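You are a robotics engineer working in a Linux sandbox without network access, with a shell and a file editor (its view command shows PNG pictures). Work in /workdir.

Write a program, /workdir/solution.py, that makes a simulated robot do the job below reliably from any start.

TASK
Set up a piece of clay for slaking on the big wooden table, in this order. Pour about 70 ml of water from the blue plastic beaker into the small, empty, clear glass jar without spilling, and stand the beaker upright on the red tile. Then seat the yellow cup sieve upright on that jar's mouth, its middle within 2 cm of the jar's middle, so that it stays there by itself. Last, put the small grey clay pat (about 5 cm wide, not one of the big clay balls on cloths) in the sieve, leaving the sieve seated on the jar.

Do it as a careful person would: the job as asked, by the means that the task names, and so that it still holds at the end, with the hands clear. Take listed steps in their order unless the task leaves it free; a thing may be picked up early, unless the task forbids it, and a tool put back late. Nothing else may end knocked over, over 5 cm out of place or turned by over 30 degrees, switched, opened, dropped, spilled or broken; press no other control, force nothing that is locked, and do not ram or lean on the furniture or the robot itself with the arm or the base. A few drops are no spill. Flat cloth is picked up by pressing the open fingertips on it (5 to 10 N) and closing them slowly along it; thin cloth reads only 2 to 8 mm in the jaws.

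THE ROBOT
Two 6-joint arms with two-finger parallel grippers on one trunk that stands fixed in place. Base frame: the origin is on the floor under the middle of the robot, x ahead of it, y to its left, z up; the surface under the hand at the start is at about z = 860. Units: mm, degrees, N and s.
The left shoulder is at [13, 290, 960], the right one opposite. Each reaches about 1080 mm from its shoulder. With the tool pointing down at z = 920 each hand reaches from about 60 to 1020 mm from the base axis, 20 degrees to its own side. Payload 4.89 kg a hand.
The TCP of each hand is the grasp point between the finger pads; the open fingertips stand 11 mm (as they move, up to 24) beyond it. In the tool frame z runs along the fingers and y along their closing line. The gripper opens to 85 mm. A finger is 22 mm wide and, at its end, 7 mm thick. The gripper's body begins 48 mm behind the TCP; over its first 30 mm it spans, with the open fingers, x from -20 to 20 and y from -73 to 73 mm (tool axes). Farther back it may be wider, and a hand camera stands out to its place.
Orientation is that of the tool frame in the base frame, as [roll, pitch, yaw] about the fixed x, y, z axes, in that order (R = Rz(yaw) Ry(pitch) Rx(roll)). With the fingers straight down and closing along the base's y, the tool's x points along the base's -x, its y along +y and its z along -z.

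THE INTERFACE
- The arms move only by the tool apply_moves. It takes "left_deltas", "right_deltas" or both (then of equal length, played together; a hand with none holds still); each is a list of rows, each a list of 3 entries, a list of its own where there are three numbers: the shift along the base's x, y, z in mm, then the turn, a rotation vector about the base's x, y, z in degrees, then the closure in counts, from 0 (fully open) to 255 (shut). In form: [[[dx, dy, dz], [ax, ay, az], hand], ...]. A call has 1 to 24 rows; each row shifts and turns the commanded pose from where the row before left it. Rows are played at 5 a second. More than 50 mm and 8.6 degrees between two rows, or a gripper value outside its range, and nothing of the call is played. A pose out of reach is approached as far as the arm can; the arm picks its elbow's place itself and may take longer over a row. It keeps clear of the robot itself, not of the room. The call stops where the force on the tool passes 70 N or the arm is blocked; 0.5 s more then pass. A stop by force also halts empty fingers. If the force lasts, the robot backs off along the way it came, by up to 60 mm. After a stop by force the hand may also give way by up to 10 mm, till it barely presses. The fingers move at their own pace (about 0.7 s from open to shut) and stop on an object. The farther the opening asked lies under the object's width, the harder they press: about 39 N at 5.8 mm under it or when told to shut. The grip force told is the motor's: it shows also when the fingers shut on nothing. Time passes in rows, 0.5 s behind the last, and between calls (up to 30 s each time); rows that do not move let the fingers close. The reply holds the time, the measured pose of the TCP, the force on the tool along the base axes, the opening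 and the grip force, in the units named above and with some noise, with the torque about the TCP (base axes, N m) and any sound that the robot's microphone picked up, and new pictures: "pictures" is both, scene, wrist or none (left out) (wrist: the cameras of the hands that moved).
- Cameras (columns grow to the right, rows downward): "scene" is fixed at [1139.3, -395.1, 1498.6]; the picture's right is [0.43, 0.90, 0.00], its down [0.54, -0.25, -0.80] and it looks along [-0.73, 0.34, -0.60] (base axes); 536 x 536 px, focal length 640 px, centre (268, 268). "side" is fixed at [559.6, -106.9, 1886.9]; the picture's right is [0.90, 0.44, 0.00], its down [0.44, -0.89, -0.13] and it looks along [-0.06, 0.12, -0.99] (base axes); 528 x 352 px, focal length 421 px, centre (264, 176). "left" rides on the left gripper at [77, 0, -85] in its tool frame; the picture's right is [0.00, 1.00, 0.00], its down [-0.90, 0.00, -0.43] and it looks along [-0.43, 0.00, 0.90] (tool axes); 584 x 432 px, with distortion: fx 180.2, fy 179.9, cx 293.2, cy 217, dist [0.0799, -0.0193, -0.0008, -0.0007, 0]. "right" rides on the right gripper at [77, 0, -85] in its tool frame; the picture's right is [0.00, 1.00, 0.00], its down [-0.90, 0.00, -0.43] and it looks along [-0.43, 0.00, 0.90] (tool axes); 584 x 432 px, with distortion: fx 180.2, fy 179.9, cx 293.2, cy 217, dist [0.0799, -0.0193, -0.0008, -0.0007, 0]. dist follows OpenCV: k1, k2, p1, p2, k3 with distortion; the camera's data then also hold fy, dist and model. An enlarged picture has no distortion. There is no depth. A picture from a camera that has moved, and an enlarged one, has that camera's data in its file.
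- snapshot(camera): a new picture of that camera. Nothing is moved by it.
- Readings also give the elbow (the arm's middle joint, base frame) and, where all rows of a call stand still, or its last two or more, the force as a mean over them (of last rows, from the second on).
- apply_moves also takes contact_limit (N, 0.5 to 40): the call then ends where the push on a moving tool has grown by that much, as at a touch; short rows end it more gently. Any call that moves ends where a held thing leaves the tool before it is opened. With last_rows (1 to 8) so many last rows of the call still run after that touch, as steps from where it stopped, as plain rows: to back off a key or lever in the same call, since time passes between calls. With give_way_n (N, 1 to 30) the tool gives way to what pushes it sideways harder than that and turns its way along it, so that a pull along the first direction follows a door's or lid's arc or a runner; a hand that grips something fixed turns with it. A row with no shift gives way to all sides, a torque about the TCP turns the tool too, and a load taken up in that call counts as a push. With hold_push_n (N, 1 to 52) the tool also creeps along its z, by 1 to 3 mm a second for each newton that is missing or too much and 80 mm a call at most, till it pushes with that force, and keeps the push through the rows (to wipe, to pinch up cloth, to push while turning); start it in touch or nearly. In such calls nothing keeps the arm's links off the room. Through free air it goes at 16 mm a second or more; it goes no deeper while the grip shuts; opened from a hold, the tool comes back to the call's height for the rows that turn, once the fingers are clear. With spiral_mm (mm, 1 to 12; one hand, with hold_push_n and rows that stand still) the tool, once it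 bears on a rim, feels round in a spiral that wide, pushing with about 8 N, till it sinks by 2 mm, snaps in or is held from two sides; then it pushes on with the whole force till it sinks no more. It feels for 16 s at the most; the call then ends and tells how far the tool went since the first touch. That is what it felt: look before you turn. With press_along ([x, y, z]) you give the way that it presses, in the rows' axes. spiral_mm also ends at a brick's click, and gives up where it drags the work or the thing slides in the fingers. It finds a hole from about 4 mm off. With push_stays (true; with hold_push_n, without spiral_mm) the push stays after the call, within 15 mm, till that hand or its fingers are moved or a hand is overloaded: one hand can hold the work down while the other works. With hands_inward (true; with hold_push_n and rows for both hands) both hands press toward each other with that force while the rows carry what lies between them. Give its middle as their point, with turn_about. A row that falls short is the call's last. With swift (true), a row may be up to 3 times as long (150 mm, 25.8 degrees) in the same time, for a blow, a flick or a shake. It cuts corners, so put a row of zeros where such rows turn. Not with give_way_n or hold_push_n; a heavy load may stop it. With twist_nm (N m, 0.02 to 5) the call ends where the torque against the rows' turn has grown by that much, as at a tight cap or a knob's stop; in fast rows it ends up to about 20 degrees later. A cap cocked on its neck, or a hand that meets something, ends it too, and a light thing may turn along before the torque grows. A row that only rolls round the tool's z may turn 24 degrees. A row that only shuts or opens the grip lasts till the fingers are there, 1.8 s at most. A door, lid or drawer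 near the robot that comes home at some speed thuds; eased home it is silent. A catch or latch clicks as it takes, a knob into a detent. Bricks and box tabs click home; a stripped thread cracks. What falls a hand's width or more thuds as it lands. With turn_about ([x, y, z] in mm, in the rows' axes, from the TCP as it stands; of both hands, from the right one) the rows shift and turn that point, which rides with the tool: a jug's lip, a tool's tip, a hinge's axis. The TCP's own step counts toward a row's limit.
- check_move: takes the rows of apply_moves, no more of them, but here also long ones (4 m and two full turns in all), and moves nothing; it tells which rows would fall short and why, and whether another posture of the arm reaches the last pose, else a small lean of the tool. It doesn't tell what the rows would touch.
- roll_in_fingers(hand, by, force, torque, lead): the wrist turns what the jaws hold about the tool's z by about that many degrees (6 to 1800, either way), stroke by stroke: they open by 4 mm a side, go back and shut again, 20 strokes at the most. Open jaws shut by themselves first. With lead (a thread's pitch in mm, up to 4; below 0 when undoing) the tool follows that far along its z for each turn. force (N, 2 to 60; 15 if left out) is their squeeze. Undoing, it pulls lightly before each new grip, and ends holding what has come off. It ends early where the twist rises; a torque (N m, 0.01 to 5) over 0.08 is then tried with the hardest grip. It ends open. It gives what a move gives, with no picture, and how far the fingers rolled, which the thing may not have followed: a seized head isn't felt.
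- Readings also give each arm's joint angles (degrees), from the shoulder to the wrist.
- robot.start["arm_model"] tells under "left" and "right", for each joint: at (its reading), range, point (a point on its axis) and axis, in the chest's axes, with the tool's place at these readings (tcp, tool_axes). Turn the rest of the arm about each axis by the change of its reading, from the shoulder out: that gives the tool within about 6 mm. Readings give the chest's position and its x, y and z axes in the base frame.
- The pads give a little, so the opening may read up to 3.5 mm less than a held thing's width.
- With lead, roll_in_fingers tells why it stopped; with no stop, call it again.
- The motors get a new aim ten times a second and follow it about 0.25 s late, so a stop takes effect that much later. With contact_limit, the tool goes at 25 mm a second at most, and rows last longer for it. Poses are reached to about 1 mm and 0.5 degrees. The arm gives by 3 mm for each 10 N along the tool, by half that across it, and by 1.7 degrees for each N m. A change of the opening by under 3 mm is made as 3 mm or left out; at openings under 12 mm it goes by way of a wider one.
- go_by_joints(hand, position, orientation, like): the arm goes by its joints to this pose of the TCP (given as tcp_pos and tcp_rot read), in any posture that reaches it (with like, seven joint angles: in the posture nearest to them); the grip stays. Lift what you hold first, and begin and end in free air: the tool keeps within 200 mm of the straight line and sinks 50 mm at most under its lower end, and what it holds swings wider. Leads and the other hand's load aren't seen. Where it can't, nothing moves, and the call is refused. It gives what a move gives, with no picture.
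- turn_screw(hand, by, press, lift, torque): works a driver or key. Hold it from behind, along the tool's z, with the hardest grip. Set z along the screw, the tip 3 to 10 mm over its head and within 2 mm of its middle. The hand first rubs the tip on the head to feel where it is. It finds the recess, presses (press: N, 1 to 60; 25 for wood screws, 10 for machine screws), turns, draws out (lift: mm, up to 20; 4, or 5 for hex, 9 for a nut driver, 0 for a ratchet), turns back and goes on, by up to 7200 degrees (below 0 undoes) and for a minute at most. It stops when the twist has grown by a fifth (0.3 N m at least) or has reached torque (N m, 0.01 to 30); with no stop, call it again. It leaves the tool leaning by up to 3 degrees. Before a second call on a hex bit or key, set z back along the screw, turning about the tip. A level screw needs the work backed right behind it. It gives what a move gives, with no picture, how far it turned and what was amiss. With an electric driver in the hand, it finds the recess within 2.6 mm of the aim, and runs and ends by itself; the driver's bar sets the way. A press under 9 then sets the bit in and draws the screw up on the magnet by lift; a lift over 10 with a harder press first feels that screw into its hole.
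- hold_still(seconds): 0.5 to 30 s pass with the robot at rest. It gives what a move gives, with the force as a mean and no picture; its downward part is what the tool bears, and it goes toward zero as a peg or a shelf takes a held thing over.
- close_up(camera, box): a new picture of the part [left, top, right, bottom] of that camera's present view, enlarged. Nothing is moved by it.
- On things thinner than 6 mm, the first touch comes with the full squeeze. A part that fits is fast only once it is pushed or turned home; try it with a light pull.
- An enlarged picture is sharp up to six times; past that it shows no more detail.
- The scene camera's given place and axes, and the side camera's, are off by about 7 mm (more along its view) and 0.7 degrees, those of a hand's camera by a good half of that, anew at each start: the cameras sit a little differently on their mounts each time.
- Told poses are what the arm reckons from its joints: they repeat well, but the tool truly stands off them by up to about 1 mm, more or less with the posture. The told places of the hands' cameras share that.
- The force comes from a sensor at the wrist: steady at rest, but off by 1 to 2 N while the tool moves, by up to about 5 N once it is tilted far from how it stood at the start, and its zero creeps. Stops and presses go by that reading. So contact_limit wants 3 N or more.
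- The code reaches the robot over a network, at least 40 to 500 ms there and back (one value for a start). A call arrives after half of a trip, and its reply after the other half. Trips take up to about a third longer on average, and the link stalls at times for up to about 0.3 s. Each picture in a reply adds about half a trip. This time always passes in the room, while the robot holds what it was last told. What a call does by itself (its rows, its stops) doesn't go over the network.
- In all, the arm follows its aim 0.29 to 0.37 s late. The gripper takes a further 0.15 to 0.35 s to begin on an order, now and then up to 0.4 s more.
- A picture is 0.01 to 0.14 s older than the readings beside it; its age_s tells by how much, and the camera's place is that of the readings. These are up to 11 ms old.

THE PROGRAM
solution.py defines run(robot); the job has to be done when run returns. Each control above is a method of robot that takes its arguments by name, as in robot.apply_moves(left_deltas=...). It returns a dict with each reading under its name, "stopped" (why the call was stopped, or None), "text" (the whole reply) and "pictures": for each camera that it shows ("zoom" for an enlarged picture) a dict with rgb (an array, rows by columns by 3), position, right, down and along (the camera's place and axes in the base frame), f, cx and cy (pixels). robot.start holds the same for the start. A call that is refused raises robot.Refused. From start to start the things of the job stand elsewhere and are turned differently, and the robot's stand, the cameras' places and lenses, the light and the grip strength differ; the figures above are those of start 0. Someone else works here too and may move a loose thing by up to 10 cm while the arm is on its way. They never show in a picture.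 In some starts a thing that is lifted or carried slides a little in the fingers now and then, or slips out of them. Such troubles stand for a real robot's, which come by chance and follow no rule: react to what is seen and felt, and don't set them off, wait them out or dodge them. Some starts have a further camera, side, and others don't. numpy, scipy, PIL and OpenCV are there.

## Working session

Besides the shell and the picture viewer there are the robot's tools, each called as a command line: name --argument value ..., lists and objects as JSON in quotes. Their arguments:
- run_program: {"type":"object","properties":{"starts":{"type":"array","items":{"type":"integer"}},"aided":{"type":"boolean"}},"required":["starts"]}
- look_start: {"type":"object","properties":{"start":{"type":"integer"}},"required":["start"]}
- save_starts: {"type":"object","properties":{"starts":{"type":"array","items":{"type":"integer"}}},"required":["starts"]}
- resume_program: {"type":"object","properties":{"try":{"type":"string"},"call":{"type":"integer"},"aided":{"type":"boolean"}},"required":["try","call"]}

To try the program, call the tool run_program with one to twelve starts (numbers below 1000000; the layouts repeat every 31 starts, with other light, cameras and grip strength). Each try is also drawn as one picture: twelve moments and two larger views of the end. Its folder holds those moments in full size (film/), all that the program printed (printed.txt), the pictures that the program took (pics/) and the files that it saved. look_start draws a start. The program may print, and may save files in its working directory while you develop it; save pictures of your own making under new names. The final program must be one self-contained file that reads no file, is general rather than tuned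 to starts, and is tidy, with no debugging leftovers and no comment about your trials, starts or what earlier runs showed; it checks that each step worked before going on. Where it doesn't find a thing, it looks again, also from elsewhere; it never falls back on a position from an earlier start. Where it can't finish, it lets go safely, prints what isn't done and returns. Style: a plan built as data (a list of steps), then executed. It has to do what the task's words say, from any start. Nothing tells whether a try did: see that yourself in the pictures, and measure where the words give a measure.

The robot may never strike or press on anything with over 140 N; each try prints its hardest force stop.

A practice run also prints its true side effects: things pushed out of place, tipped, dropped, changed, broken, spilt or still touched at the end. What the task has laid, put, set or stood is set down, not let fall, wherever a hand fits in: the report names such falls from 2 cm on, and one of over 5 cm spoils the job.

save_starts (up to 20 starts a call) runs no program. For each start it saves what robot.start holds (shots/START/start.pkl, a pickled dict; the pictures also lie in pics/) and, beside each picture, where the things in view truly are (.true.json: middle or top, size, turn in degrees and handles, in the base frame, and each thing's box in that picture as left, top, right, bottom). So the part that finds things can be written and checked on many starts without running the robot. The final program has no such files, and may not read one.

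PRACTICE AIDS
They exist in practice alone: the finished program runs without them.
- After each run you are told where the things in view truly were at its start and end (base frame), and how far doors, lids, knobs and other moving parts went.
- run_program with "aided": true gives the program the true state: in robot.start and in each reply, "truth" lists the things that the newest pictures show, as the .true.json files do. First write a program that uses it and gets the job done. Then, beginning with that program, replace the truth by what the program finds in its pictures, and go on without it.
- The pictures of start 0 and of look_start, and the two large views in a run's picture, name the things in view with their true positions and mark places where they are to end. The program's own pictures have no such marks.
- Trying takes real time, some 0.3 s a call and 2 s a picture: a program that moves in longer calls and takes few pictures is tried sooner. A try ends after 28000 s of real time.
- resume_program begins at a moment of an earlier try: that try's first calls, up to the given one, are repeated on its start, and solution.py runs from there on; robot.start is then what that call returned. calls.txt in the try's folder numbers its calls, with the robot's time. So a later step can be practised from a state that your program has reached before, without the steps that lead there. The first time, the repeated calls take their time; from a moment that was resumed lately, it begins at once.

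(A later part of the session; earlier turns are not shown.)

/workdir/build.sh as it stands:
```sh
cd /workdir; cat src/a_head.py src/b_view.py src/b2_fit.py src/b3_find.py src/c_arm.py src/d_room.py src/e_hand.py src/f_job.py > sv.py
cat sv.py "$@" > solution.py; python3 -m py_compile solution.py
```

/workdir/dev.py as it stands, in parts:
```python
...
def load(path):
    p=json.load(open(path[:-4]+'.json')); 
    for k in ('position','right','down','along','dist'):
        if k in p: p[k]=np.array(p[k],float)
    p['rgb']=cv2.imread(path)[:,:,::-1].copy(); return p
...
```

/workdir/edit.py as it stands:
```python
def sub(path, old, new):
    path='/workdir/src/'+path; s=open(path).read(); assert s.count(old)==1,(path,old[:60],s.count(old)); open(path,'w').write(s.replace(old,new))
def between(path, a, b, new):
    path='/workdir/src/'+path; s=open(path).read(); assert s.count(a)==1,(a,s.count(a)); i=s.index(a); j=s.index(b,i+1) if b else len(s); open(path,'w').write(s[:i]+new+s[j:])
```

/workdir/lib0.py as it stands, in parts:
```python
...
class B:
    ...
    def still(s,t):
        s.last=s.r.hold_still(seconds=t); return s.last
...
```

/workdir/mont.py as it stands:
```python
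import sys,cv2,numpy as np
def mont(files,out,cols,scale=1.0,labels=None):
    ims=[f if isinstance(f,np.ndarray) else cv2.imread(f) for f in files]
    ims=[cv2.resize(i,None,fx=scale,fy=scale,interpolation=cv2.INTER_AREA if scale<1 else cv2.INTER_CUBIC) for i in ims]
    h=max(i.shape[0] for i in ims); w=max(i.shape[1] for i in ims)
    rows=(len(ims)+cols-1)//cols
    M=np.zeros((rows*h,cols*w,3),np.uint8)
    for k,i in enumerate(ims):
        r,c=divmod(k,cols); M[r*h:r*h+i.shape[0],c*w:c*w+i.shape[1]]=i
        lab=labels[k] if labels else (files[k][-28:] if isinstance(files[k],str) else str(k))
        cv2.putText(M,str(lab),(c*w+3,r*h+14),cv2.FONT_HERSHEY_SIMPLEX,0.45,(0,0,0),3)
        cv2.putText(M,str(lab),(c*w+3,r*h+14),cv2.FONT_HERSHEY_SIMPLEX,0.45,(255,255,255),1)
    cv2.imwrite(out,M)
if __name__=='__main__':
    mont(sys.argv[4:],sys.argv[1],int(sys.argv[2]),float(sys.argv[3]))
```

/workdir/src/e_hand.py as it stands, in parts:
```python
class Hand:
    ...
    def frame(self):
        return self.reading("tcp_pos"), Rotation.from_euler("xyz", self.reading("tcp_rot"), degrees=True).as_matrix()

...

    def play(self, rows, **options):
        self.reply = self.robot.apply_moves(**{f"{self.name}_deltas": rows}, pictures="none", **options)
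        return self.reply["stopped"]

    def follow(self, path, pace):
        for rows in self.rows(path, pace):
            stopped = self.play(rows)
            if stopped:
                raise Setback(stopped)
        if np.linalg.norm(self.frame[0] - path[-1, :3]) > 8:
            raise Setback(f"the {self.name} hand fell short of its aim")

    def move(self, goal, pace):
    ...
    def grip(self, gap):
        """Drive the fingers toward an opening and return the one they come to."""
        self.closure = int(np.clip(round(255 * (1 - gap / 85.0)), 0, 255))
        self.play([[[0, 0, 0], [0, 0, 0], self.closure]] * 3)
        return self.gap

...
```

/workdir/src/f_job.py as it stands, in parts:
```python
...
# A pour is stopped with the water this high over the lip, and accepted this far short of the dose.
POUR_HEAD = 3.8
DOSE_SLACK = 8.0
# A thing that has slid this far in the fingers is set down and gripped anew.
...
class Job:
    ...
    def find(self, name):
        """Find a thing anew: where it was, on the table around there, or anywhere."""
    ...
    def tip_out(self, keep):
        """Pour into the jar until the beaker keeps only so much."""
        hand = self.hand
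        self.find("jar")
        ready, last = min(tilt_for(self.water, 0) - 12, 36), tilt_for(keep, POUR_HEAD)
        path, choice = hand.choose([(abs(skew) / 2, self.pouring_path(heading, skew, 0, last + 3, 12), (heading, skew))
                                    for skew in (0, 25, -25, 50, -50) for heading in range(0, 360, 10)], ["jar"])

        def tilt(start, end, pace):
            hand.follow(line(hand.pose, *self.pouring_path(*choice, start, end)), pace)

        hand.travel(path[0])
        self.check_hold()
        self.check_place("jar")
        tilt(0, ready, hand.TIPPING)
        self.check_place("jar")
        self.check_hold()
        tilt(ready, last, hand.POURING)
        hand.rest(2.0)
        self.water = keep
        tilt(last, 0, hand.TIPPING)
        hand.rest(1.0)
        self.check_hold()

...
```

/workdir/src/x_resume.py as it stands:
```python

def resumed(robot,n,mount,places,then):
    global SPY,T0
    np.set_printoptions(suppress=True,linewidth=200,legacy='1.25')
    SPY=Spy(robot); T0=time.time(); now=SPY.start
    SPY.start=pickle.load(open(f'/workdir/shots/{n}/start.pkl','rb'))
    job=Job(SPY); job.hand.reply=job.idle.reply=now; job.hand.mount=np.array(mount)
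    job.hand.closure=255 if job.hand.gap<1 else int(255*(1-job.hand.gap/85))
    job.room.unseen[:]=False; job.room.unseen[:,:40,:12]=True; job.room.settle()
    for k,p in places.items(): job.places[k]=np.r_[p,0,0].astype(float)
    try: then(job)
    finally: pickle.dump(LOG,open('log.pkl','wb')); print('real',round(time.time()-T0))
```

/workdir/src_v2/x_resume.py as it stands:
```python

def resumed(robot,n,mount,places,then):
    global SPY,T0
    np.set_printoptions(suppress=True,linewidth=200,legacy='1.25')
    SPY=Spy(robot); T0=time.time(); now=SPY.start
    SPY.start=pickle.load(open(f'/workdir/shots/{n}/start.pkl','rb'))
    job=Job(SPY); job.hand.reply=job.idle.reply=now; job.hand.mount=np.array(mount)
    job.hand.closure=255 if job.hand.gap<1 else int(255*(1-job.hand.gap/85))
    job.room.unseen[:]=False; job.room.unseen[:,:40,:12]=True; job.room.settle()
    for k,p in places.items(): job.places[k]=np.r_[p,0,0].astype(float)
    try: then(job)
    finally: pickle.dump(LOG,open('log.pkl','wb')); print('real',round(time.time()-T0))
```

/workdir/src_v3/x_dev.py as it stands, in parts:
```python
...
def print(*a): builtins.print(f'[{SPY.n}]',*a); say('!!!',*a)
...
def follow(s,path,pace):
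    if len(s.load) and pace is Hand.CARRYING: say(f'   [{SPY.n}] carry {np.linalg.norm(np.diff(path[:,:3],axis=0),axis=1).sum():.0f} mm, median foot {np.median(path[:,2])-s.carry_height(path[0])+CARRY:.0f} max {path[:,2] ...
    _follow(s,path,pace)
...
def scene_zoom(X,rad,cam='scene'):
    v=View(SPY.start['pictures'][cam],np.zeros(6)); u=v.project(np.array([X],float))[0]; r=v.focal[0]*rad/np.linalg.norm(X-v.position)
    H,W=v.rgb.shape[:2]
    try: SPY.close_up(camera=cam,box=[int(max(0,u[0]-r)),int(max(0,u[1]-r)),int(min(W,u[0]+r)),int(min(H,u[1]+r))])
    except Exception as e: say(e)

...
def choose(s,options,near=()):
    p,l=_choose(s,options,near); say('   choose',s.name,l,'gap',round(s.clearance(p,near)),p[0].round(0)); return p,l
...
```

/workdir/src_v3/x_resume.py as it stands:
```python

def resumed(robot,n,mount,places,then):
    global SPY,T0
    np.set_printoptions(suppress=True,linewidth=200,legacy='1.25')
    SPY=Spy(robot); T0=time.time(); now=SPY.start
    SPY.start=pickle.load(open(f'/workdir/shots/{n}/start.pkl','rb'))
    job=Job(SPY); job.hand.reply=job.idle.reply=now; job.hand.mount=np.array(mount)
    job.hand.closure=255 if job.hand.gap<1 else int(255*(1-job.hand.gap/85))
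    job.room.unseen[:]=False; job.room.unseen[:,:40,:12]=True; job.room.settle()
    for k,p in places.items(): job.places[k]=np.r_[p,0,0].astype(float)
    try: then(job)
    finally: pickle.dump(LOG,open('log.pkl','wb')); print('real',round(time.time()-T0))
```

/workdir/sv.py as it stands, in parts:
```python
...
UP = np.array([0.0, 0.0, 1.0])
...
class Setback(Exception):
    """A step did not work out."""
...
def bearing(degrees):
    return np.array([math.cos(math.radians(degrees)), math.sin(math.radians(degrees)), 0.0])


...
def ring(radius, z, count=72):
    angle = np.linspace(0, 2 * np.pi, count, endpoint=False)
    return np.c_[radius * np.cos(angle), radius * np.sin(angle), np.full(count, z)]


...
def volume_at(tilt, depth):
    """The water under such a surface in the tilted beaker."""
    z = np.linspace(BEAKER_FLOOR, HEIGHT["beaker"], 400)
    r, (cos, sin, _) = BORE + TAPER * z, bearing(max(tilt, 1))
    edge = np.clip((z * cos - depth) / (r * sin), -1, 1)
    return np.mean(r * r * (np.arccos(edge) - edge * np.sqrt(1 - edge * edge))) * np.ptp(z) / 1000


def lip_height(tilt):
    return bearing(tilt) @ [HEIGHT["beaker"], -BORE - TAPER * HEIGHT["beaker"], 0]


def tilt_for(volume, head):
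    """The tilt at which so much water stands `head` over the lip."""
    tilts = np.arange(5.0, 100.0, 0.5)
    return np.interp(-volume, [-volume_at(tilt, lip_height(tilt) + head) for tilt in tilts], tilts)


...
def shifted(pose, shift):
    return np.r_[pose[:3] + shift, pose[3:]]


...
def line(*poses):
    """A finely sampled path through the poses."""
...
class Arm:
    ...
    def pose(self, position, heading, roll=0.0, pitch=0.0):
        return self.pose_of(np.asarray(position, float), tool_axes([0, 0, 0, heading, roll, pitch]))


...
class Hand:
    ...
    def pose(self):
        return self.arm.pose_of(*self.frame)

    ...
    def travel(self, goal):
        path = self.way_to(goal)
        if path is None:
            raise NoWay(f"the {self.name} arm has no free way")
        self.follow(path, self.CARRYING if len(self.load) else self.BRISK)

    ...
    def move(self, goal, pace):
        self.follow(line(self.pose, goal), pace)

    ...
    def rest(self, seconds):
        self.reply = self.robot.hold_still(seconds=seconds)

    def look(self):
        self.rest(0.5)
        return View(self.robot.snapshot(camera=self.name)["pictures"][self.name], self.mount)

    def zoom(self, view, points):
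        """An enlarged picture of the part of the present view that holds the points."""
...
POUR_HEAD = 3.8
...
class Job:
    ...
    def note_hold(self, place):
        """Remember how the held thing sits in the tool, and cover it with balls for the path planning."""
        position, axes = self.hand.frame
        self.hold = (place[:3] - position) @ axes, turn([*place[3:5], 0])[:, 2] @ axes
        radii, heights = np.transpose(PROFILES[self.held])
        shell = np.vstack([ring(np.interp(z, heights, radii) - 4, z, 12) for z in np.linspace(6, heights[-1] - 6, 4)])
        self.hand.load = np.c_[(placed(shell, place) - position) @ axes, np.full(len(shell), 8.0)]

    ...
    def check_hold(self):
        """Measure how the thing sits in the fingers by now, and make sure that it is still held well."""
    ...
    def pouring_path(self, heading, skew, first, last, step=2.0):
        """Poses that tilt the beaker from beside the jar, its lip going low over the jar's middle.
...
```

View /tmp/m.png

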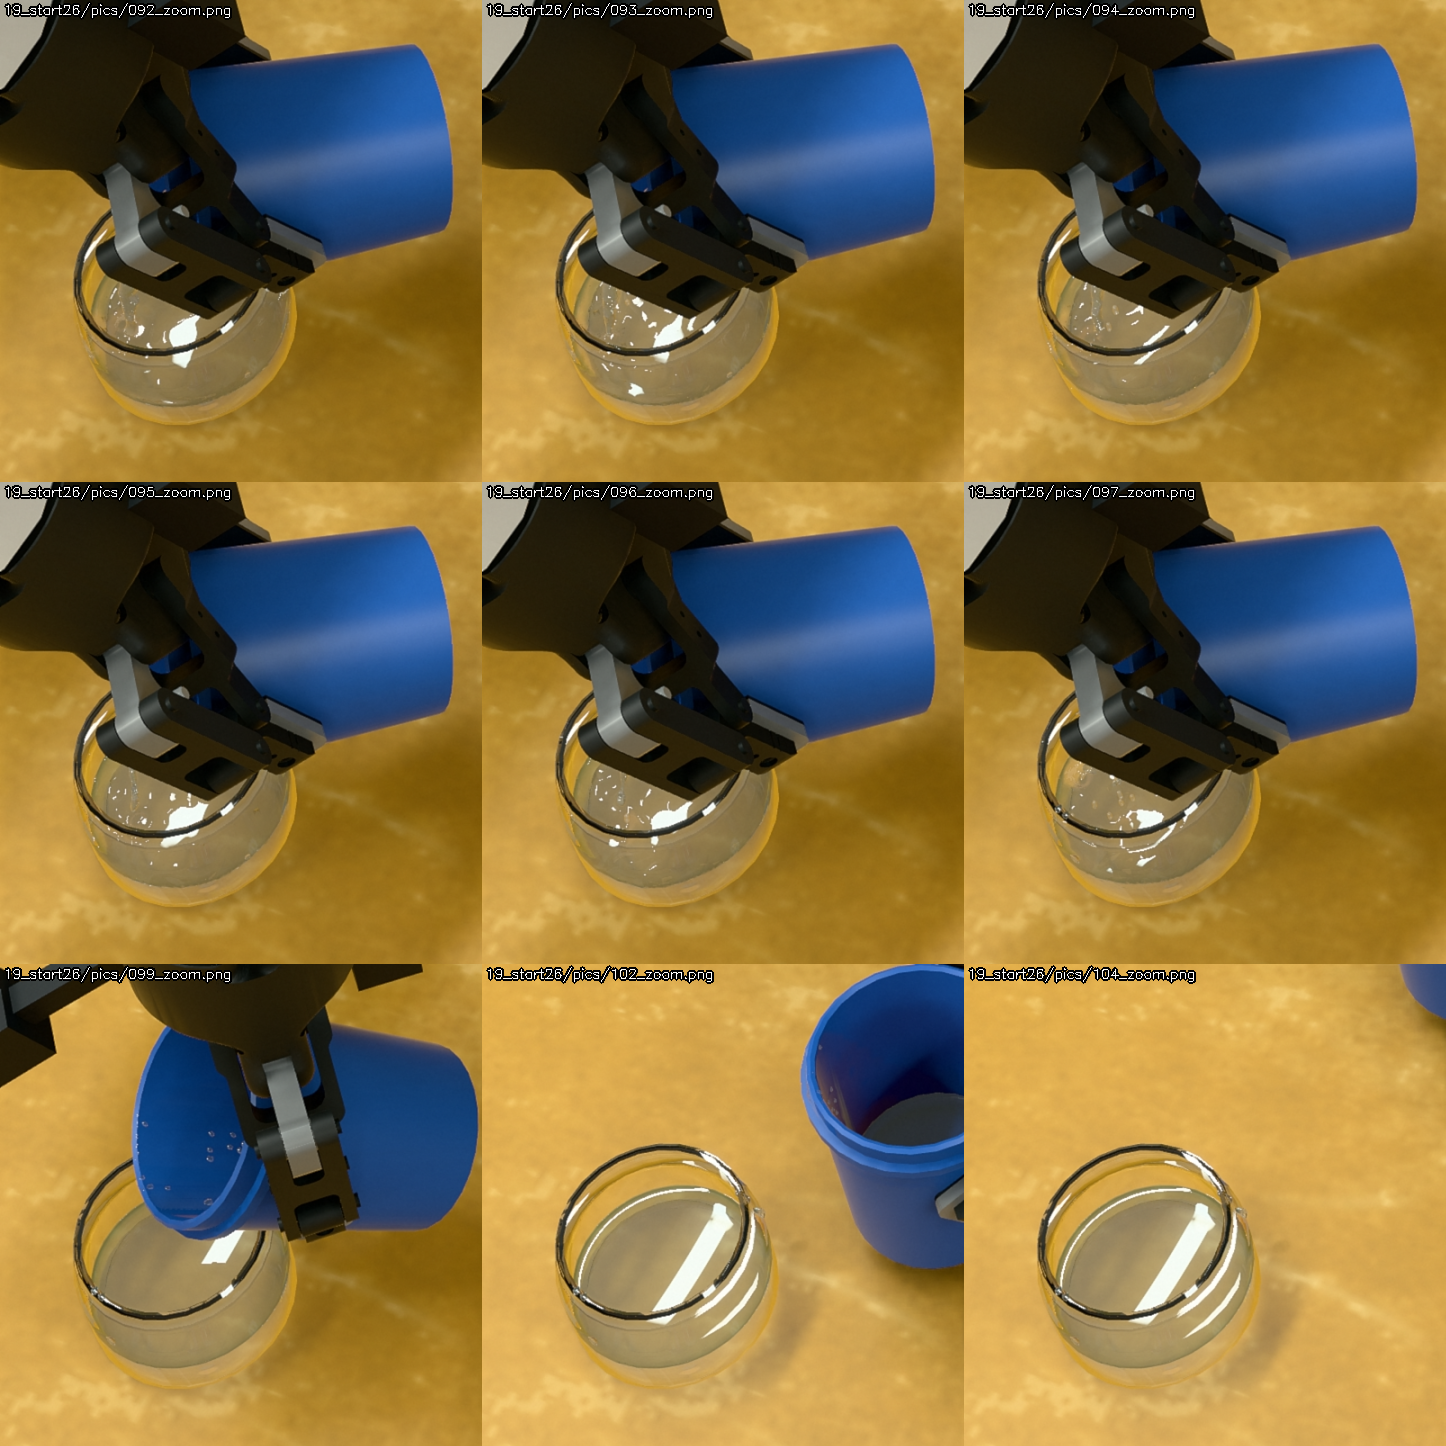

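```bash
cd /workdir && cat > src/x_drip.py <<'EOF'

def drip(job):
    hand=job.hand; jar=job.places['jar'][:3]
    job.held='beaker'; job.note_hold(np.array([748.4,-95.8,923.6,27.6,23.2])); job.first_hold=job.hold; job.first_gap=hand.gap
    hand.closure=255; job.water=116.4
    last=tilt_for(47.0,POUR_HEAD)
    def tilt(a,b,pace): hand.follow(line(hand.pose,*job.pouring_path(310,0,a,b)),pace)
    def shot(): scene_zoom(jar+[-20,20,60],95)
    tilt(36,last,hand.POURING)
    if HOLD: hand.rest(HOLD)
    if PAUSE:
        tilt(last,PAUSE,hand.TIPPING); shot()
        tilt(PAUSE,0,hand.TIPPING); shot()
    else:
        tilt(last,0,hand.TIPPING); shot()
    hand.move(shifted(hand.pose,[-110,-20,0]),hand.CARRYING); shot()
    job.check_hold(); print('water',job.water)
def run(robot):
    resumed(robot,26,[2.,-3.31,-3.01,0.49,0.47,-0.45],{'jar':[806.4,-165.2,860]},drip)
EOF
echo 'HOLD,PAUSE=2.0,0' > /tmp/p.py; sh build.sh src/x_dev.py src/x_resume.py src/x_drip.py /tmp/p.py
```

```text
(no output)
```

resume_program --try "017_start26" --call 73

```text
start 26: the program ran to its end; ended at 124 s after 9 calls; force stops 0; side effects: spare jug is still touched; picture: runs/020_start26/film.png
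truly, at the start (base frame, mm): empty casting beaker middle [425.0, -214.0, 910.0], turned 123.0 degrees; slip jar middle [805.0, -165.0, 889.0], turned 180.0 degrees; glazed tile middle [257.0, 11.0, 864.0], turned 39.0 degrees; cup sieve middle [450.0, 50.0, 883.0], turned 180.0 degrees; clay pat middle [774.0, 2.0, 874.0], turned 52.0 degrees; paint palette middle [370.0, 450.0, 867.0], turned -156.0 degrees
truly, at the end (base frame, mm): empty casting beaker middle [626.0, -103.0, 932.0], turned -107.0 degrees; slip jar middle [805.0, -165.0, 889.0], turned 180.0 degrees; glazed tile middle [257.0, 11.0, 864.0], turned 39.0 degrees; cup sieve middle [450.0, 50.0, 883.0], turned 180.0 degrees; clay pat middle [774.0, 2.0, 874.0], turned 52.0 degrees; bisque bowl middle [350.0, 600.0, 891.0], turned 160.0 degrees; paint brush middle [370.0, 710.0, 864.0], turned -171.0 degrees; underglaze pen middle [370.0, 735.0, 864.0], turned 179.0 degrees; paint palette middle [370.0, 450.0, 867.0], turned -156.0 degrees
[9] water 46.01659643988833
[9] real 198
```

```bash
cd /workdir && echo 'HOLD,PAUSE=2.0,50' > /tmp/p.py; sh build.sh src/x_dev.py src/x_resume.py src/x_drip.py /tmp/p.py
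```

```text
(no output)
```

resume_program --try "017_start26" --call 73

```text
start 26: the program ran to its end; ended at 125 s after 11 calls; force stops 0; side effects: spare jug is still touched; picture: runs/021_start26/film.png
truly, at the start (base frame, mm): empty casting beaker middle [425.0, -214.0, 910.0], turned 123.0 degrees; slip jar middle [805.0, -165.0, 889.0], turned 180.0 degrees; glazed tile middle [257.0, 11.0, 864.0], turned 39.0 degrees; cup sieve middle [450.0, 50.0, 883.0], turned 180.0 degrees; clay pat middle [774.0, 2.0, 874.0], turned 52.0 degrees; paint palette middle [370.0, 450.0, 867.0], turned -156.0 degrees
truly, at the end (base frame, mm): empty casting beaker middle [626.0, -103.0, 932.0], turned -107.0 degrees; slip jar middle [805.0, -165.0, 889.0], turned 180.0 degrees; glazed tile middle [257.0, 11.0, 864.0], turned 39.0 degrees; cup sieve middle [450.0, 50.0, 883.0], turned 180.0 degrees; clay pat middle [774.0, 2.0, 874.0], turned 52.0 degrees; bisque bowl middle [350.0, 600.0, 891.0], turned 160.0 degrees; paint brush middle [370.0, 710.0, 864.0], turned -171.0 degrees; underglaze pen middle [370.0, 735.0, 864.0], turned 179.0 degrees; paint palette middle [370.0, 450.0, 867.0], turned -156.0 degrees
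[11] water 43.880174927452124
[11] real 155
```

```bash
cd /workdir && echo 'HOLD,PAUSE=0.7,0' > /tmp/p.py; sh build.sh src/x_dev.py src/x_resume.py src/x_drip.py /tmp/p.py
```

```text
(no output)
```

resume_program --try "017_start26" --call 73

```text
start 26: the program ran to its end; ended at 122 s after 9 calls; force stops 0; side effects: spare jug is still touched; picture: runs/022_start26/film.png
truly, at the start (base frame, mm): empty casting beaker middle [425.0, -214.0, 910.0], turned 123.0 degrees; slip jar middle [805.0, -165.0, 889.0], turned 180.0 degrees; glazed tile middle [257.0, 11.0, 864.0], turned 39.0 degrees; cup sieve middle [450.0, 50.0, 883.0], turned 180.0 degrees; clay pat middle [774.0, 2.0, 874.0], turned 52.0 degrees; paint palette middle [370.0, 450.0, 867.0], turned -156.0 degrees
truly, at the end (base frame, mm): empty casting beaker middle [626.0, -103.0, 932.0], turned -107.0 degrees; slip jar middle [805.0, -165.0, 889.0], turned 180.0 degrees; glazed tile middle [257.0, 11.0, 864.0], turned 39.0 degrees; cup sieve middle [450.0, 50.0, 883.0], turned 180.0 degrees; clay pat middle [774.0, 2.0, 874.0], turned 52.0 degrees; bisque bowl middle [350.0, 600.0, 891.0], turned 160.0 degrees; paint brush middle [370.0, 710.0, 864.0], turned -171.0 degrees; underglaze pen middle [370.0, 735.0, 864.0], turned 179.0 degrees; paint palette middle [370.0, 450.0, 867.0], turned -156.0 degrees
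[9] water 48.5665683841293
[9] real 177
```

```bash
cd /workdir && python3 mont.py /tmp/m.png 4 0.8 $(ls runs/020_start26/pics/*zoom.png | tail -3 | head -2) $(ls runs/022_start26/pics/*zoom.png | tail -3 | head -2) $(ls runs/021_start26/pics/*zoom.png | tail -4 | head -3); for r in 020 021 022; do tail -n +74 runs/${r}_start26/calls.txt | tr '\n' ';'; echo; done
```

```text
74 112.6 s apply_moves;75 115.2 s hold_still;76 118.8 s apply_moves;77 119.0 s close_up;78 121.6 s apply_moves;79 121.8 s close_up;80 123.0 s hold_still;81 123.2 s snapshot;82 123.4 s close_up;
74 112.7 s apply_moves;75 115.3 s hold_still;76 117.3 s apply_moves;77 117.4 s close_up;78 120.3 s apply_moves;79 120.4 s close_up;80 123.1 s apply_moves;81 123.2 s close_up;82 124.4 s hold_still;83 124.6 s snapshot;84 124.8 s close_up;
74 112.5 s apply_moves;75 113.9 s hold_still;76 117.5 s apply_moves;77 117.6 s close_up;78 120.3 s apply_moves;79 120.4 s close_up;80 121.7 s hold_still;81 121.8 s snapshot;82 122.1 s close_up;
```

View /tmp/m.png

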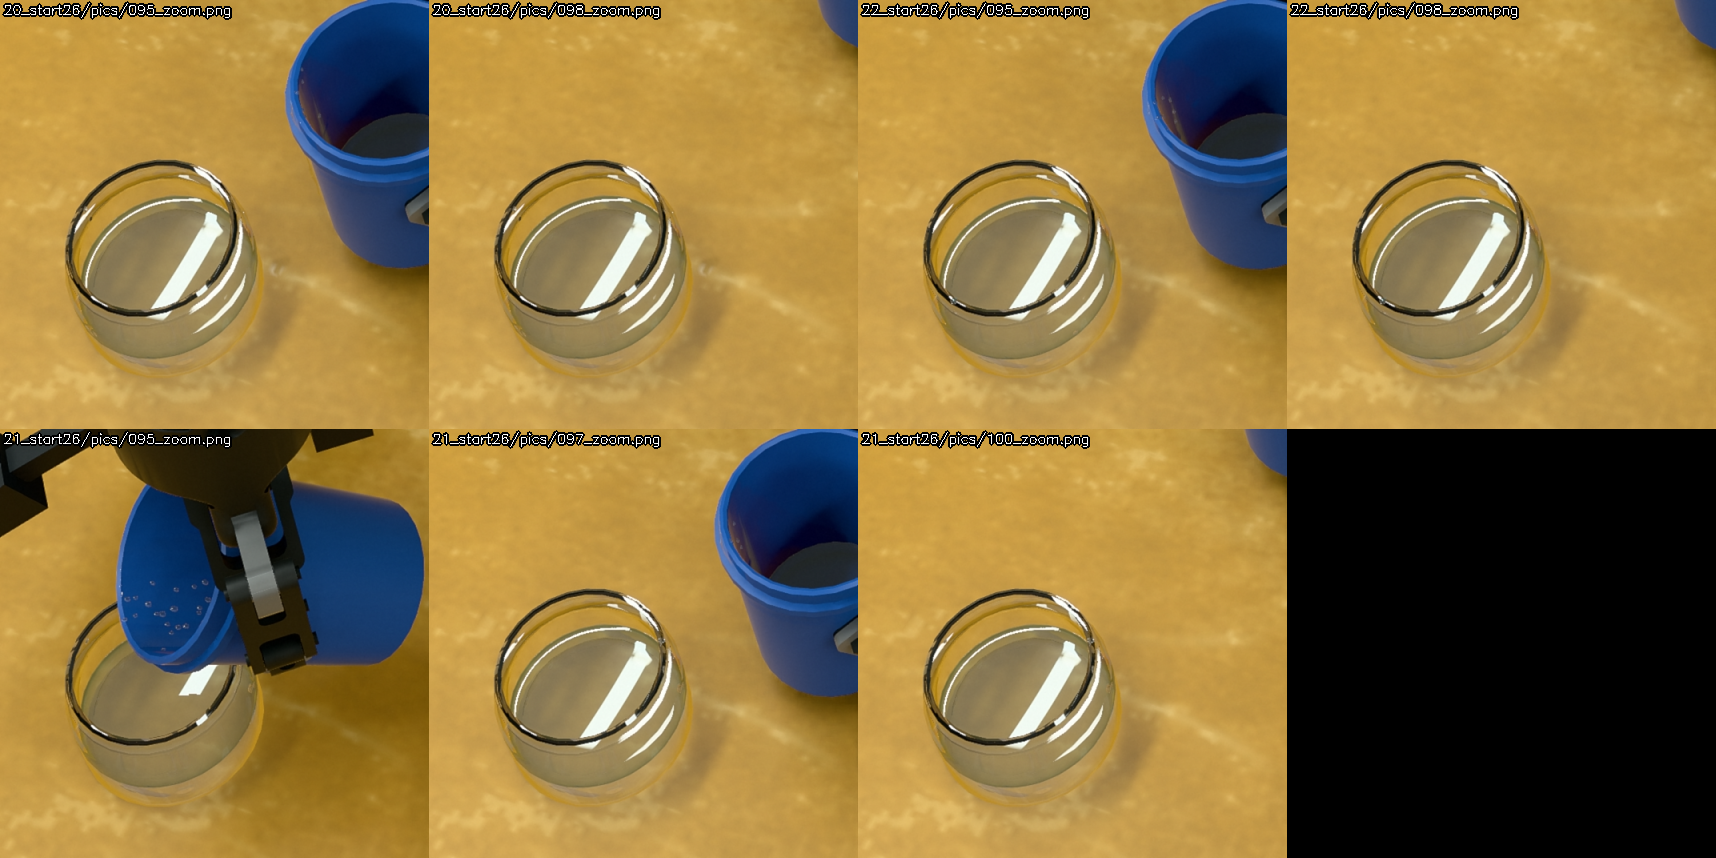

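```bash
cd /workdir && cat > src/x_drip2.py <<'EOF'

def drip(job):
    hand=job.hand; eye=job.idle; jar=job.places['jar'][:3]
    job.held='beaker'; job.note_hold(np.array([748.4,-95.8,923.6,27.6,23.2])); job.first_hold=job.hold; job.first_gap=hand.gap
    hand.closure=255; job.water=116.4; eye.closure=0
    last=tilt_for(47.0,POUR_HEAD)
    mid=jar-35*bearing(310)+55*UP
    opts=[(abs(b-45)/3+(75+p)/2+r/30,eye.arm.pose([*(mid+r*bearing(b))[:2],z],b+180+dh,0,p)[None],(b,r,p,z,dh)) for b in (45,60,75,90) for r in (220,280) for p in (-75,-60) for z in (930,) for dh in (0,30,60)]
    path,lab=eye.choose(opts); print(lab); eye.travel(path[0])
    v=eye.look()
    def tilt(a,b,pace): hand.follow(line(hand.pose,*job.pouring_path(310,0,a,b)),pace)
    def shot(): eye.zoom(v,mid+np.vstack([ring(75,-55),ring(75,40)]))
    tilt(36,60,hand.POURING)
    for a in (60,64,68,72):
        tilt(a,min(a+4,last),(20,1.5)); shot(); shot()
    hand.rest(2); shot()
    tilt(76,50,hand.TIPPING); shot()
    tilt(50,25,hand.TIPPING); shot()
    tilt(25,0,hand.TIPPING); shot()
def run(robot):
    resumed(robot,26,[2.,-3.31,-3.01,0.49,0.47,-0.45],{'jar':[806.4,-165.2,860],'pat':[774,2,860],'sieve':[450,50,860]},drip)
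EOF
sh build.sh src/x_dev.py src/x_resume.py src/x_drip2.py
```

```text
(no output)
```

resume_program --try "017_start26" --call 73

```text
start 26: the program ran to its end; ended at 137 s after 24 calls; force stops 0; side effects: spare jug is still touched; picture: runs/023_start26/film.png
truly, at the start (base frame, mm): empty casting beaker middle [425.0, -214.0, 910.0], turned 123.0 degrees; slip jar middle [805.0, -165.0, 889.0], turned 180.0 degrees; glazed tile middle [257.0, 11.0, 864.0], turned 39.0 degrees; cup sieve middle [450.0, 50.0, 883.0], turned 180.0 degrees; clay pat middle [774.0, 2.0, 874.0], turned 52.0 degrees; paint palette middle [370.0, 450.0, 867.0], turned -156.0 degrees
truly, at the end (base frame, mm): empty casting beaker middle [735.0, -82.0, 932.0], turned -107.0 degrees; slip jar middle [805.0, -165.0, 889.0], turned 180.0 degrees; glazed tile middle [257.0, 11.0, 864.0], turned 39.0 degrees; cup sieve middle [450.0, 50.0, 883.0], turned 180.0 degrees; clay pat middle [774.0, 2.0, 874.0], turned 52.0 degrees; steel kidney middle [1077.0, 133.0, 912.0], turned -81.0 degrees; pencil middle [1046.0, 172.0, 947.0], turned 135.0 degrees; tool pot middle [1070.0, 150.0, 898.0], turned 180.0 degrees; plastic modelling tool middle [1073.0, 178.0, 930.0], turned 86.0 degrees; needle tool middle [1049.0, 277.0, 952.0], turned -125.0 degrees; tool pot middle [1070.0, 300.0, 903.0], turned 180.0 degrees; plastic modelling tool middle [1097.0, 292.0, 930.0], turned -26.0 degrees; pencil middle [1054.0, 323.0, 940.0], turned 127.0 degrees
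[0] (45, 220, -60, 930, 60)
[24] real 376
```

```bash
cd /workdir && python3 mont.py /tmp/m.png 3 0.95 $(ls runs/023_start26/pics/*zoom.png | tail -12)
```

```text
(no output)
```

View /tmp/m.png

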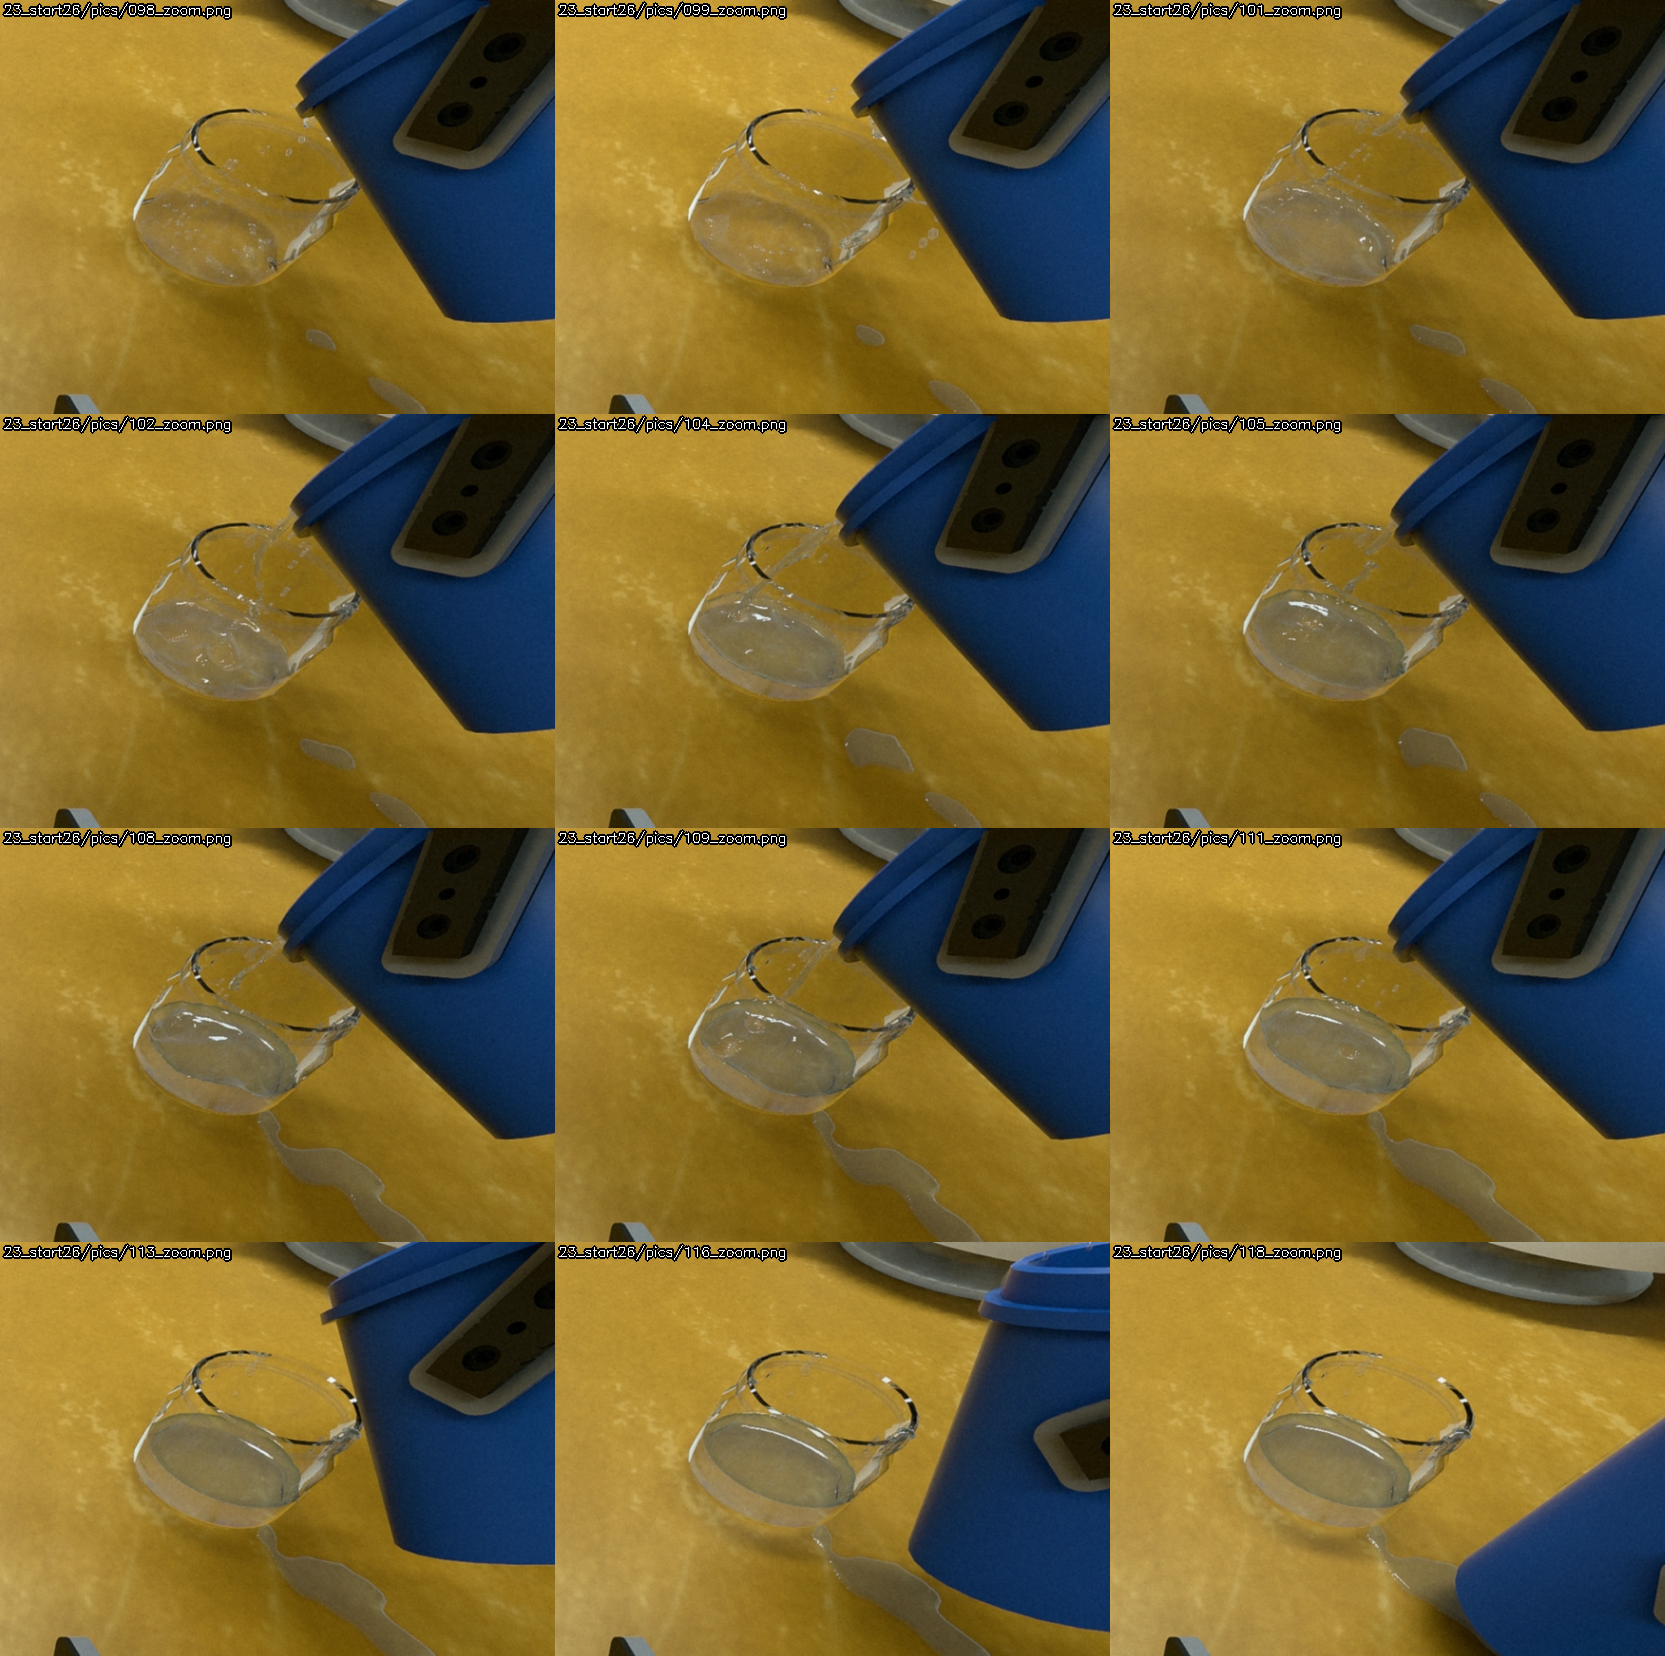

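```bash
cd /workdir && cat > /tmp/ed.py <<'EOF'
import sys
sys.path.insert(0, '/workdir')
from edit import sub
sub('e_hand.py',
    """    def follow(self, path, pace):
        for rows in self.rows(path, pace):
            stopped = self.play(rows)
            if stopped:
                raise Setback(stopped)
        if np.linalg.norm(self.frame[0] - path[-1, :3]) > 8:
            raise Setback(f"the {self.name} hand fell short of its aim")
""",
    """    def perform(self, calls, goal):
        for rows in calls:
            stopped = self.play(rows)
            if stopped:
                raise Setback(stopped)
        if np.linalg.norm(self.frame[0] - goal[:3]) > 8:
            raise Setback(f"the {self.name} hand fell short of its aim")

    def follow(self, path, pace):
        self.perform(self.rows(path, pace), path[-1])

    def stroke(self, path, pace, dwell, return_pace):
        \"\"\"Follow a path, dwell for some rows and come back, in one call so that no delay adds to the dwell.\"\"\"
        rows = [*itertools.chain(*self.rows(path, pace)), *self.still(dwell),
                *itertools.chain(*self.rows(path[::-1], return_pace))]
        self.perform([rows[k:k + 24] for k in range(0, len(rows), 24)], path[0])
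""")
sub('e_hand.py',
    """    def play(self, rows, **options):
""",
    """    def still(self, count):
        return [[[0, 0, 0], [0, 0, 0], self.closure]] * count

    def play(self, rows, **options):
""")
sub('e_hand.py',
    """        self.play([[[0, 0, 0], [0, 0, 0], self.closure]] * 3)
""",
    """        self.play(self.still(3))
""")
EOF
python3 /tmp/ed.py && cat > src/x_drip3.py <<'EOF'

def drip(job):
    hand=job.hand; jar=job.places['jar'][:3]
    job.held='beaker'; job.note_hold(np.array(PLACE)); job.first_hold=job.hold; job.first_gap=hand.gap
    hand.closure=255; job.water=WATER
    def tilt(a,b,pace): hand.follow(line(hand.pose,*job.pouring_path(*CHOICE,a,b)),pace)
    def shot(): scene_zoom(jar-30*bearing(sum(CHOICE))+40*UP,105)
    for keep in KEEPS:
        last=tilt_for(keep,HEAD); brink=tilt_for(job.water,0)-8; w=job.water
        tilt(36,brink,hand.TIPPING)
        hand.stroke(line(hand.pose,*job.pouring_path(*CHOICE,brink,last)),hand.POURING,DWELL,hand.TIPPING)
        tilt(brink,0,hand.TIPPING)
        hand.move(shifted(hand.pose,-70*bearing(sum(CHOICE)+45)),hand.CARRYING); shot()
        job.check_hold(); a=job.water; job.check_hold()
        hs=np.arange(0,14,.05); h=np.interp((a+job.water)/2,[volume_at(last,lip_height(last)+x) for x in hs],hs)
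        print(f'head {HEAD} dwell {DWELL} from {w:.1f} keep {keep} last {last:.1f} left {a:.1f} {job.water:.1f} -> head {h:.2f}')
        if keep!=KEEPS[-1]: tilt(0,36,hand.TIPPING); job.check_hold()
def run(robot):
    resumed(robot,N,MOUNT,{'jar':JAR},drip)
EOF
cat > mkdrip.py <<'EOF'
"""python3 mkdrip.py try head dwell keeps...: build the pour experiment for a dev-build try; prints the call to resume at"""
import sys,re,os
d=sys.argv[1]; t=open(f'runs/{d}/trace.txt').read(); n=int(d.split('start')[1])
L=lambda s:[float(x) for x in s.split()]
m=[x for x in re.finditer(r'\[(\d+) t\d+\] GAUGE \[(.*?)\] share \S+ water None',t)][0]; h=t[:m.start()]
mount=L(re.findall(r'mount \[(.*?)\]',h)[-1]); jar=L(re.findall(r'jar stand share \S+ at \[(.*?)\]',h)[-1])[:3]
water=float(re.findall(r'water ([\d.]+) ',h)[-1]); ch=re.findall(r'choose right \((\d+), (-?\d+)\)',h)[-1]
keeps=[water-float(x) for x in sys.argv[4:]]
open('/tmp/p.py','w').write(f'N,MOUNT,JAR,PLACE,WATER,CHOICE={n},{mount},{jar},{L(m[2])},{water},({ch[0]},{ch[1]})\nHEAD,DWELL,KEEPS={sys.argv[2]},{sys.argv[3]},{[round(k,1) for k in keeps]}\n')
os.system('sh build.sh src/x_dev.py src/x_resume.py src/x_drip3.py /tmp/p.py'); print('call',m[1],open('/tmp/p.py').read())
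EOF
python3 mkdrip.py 017_start26 6.0 2 70 85
```

```text
call 73 N,MOUNT,JAR,PLACE,WATER,CHOICE=26,[2.0, -3.31, -3.01, 0.49, 0.47, -0.45],[806.4, -165.2, 860.0],[748.4, -95.8, 923.6, 27.6, 23.2],116.4,(310,0)
HEAD,DWELL,KEEPS=6.0,2,[46.4, 31.4]
```

resume_program --try "017_start26" --call 73

```text
start 26: the program ran to its end; ended at 143 s after 26 calls; force stops 0; side effects: spare jug is still touched; picture: runs/024_start26/film.png
truly, at the start (base frame, mm): empty casting beaker middle [425.0, -214.0, 910.0], turned 123.0 degrees; slip jar middle [805.0, -165.0, 889.0], turned 180.0 degrees; glazed tile middle [257.0, 11.0, 864.0], turned 39.0 degrees; cup sieve middle [450.0, 50.0, 883.0], turned 180.0 degrees; clay pat middle [774.0, 2.0, 874.0], turned 52.0 degrees; paint palette middle [370.0, 450.0, 867.0], turned -156.0 degrees
truly, at the end (base frame, mm): empty casting beaker middle [667.0, -77.0, 931.0], turned -107.0 degrees; slip jar middle [805.0, -165.0, 889.0], turned 180.0 degrees; glazed tile middle [257.0, 11.0, 864.0], turned 39.0 degrees; cup sieve middle [450.0, 50.0, 883.0], turned 180.0 degrees; clay pat middle [774.0, 2.0, 874.0], turned 52.0 degrees; bisque bowl middle [350.0, 600.0, 891.0], turned 160.0 degrees; paint brush middle [370.0, 710.0, 864.0], turned -171.0 degrees; underglaze pen middle [370.0, 735.0, 864.0], turned 179.0 degrees; paint palette middle [370.0, 450.0, 867.0], turned -156.0 degrees
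[11] head 6.0 dwell 2 from 116.4 keep 46.4 last 79.5 left 48.5 48.1 -> head 6.36
[26] head 6.0 dwell 2 from 48.1 keep 31.4 last 82.8 left 32.7 31.6 -> head 6.16
[26] real 261
```

```bash
cd /workdir && python3 - <<'EOF'
import glob,json
from mont import mont
fs=[f for f in sorted(glob.glob('runs/024_start26/pics/*zoom.png')) if json.load(open(f[:-4]+'.json'))['position'][2]>1300]
mont(fs,'/tmp/m.png',2,1)
EOF
tail -n +74 runs/024_start26/calls.txt | head -6 | tr '\n' ';'; python3 mkdrip.py 017_start42 6.2 2 70
```

```text
74 110.5 s apply_moves;75 115.0 s apply_moves;76 117.8 s apply_moves;77 119.8 s apply_moves;78 119.9 s close_up;79 121.2 s hold_still;call 73 N,MOUNT,JAR,PLACE,WATER,CHOICE=42,[-2.66, 0.89, 6.21, 0.11, 0.19, 0.04],[805.5, -114.6, 860.0],[821.0, -202.7, 924.2, -35.3, -6.0],103.8,(100,0)
HEAD,DWELL,KEEPS=6.2,2,[33.8]
```

View /tmp/m.png

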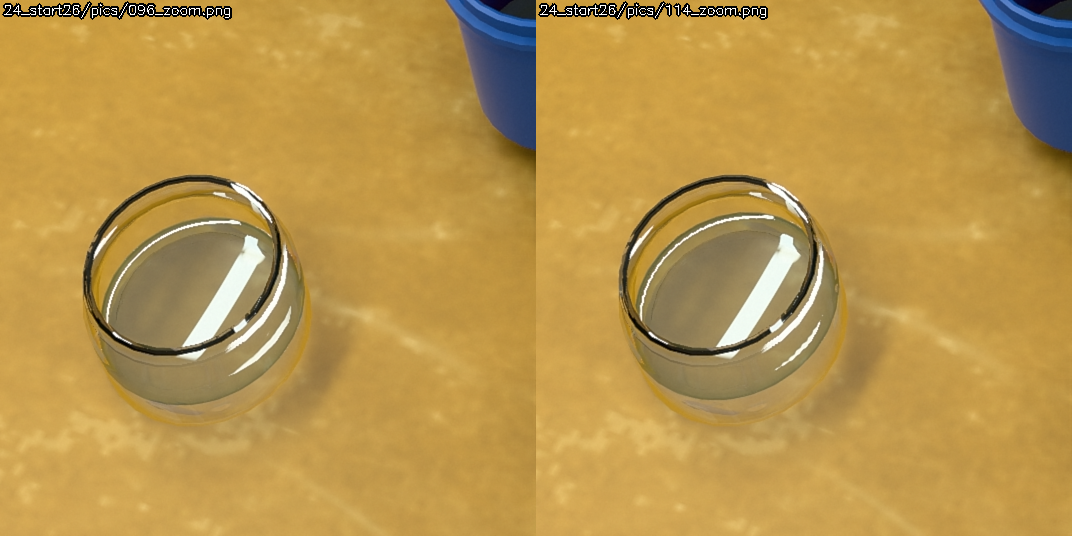

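```bash
cd /workdir && cat > /tmp/ed.py <<'EOF'
import sys
sys.path.insert(0, '/workdir')
from edit import sub
sub('f_job.py', "POUR_HEAD = 3.8\n", "POUR_HEAD = 6.3\n")
sub('f_job.py',
    """        \"\"\"Pour into the jar until the beaker keeps only so much.\"\"\"
        hand = self.hand
        self.find("jar")
        ready, last = min(tilt_for(self.water, 0) - 12, 36), tilt_for(keep, POUR_HEAD)
""",
    """        \"\"\"Pour into the jar until the beaker keeps only so much.

        The flow is started and cut off in one brisk stroke, as a trickle would run down the beaker's outside.
        \"\"\"
        hand = self.hand
        self.find("jar")
        brink, last = tilt_for(self.water, 0) - 8, tilt_for(keep, POUR_HEAD)
        ready = min(brink - 4, 36)
""")
sub('f_job.py',
    """        def tilt(start, end, pace):
            hand.follow(line(hand.pose, *self.pouring_path(*choice, start, end)), pace)
""",
    """        def tilt(start, end):
            return line(hand.pose, *self.pouring_path(*choice, start, end))
""")
sub('f_job.py', "        tilt(0, ready, hand.TIPPING)\n", "        hand.follow(tilt(0, ready), hand.TIPPING)\n")
sub('f_job.py',
    """        tilt(ready, last, hand.POURING)
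        hand.rest(2.0)
        self.water = keep
        tilt(last, 0, hand.TIPPING)
""",
    """        hand.follow(tilt(ready, brink), hand.TIPPING)
        hand.stroke(tilt(brink, last), hand.POURING, 2, hand.TIPPING)
        self.water = keep
        hand.follow(tilt(brink, 0), hand.TIPPING)
""")
EOF
python3 /tmp/ed.py && sh build.sh && grep -n -i 'water\|HEAD' t_plan.py | cut -c1-220; python3 t_plan.py 0 7 26
```

```text
30:        def go(hand, x, y, z, heading, pitch): hand.travel(hand.arm.pose([x, y * hand.arm.side, z], heading * hand.arm.side, 0, pitch))
41:    def check_hold(s): s.water=s.water or 110
0  16s rows 551 . . j0.7 j0.5 !About 70 ml have gone into the jar.! . . t0.0 . . j0.4 . . s0.5 !All steps are done.!
7  13s rows 553 . . j0.7 j0.5 !About 70 ml have gone into the jar.! . . t0.0 . . j0.4 . [158 z127/127 t60 g31] s0.5 !All steps are done.!
26  13s rows 611 . . j0.7 j0.5 !About 70 ml have gone into the jar.! . . t0.0 . . j0.4 . [160 z127/127 t0 g31] s0.5 !All steps are done.!
```

```bash
cd /workdir && sh build.sh src/x_dev.py
```

```text
(no output)
```

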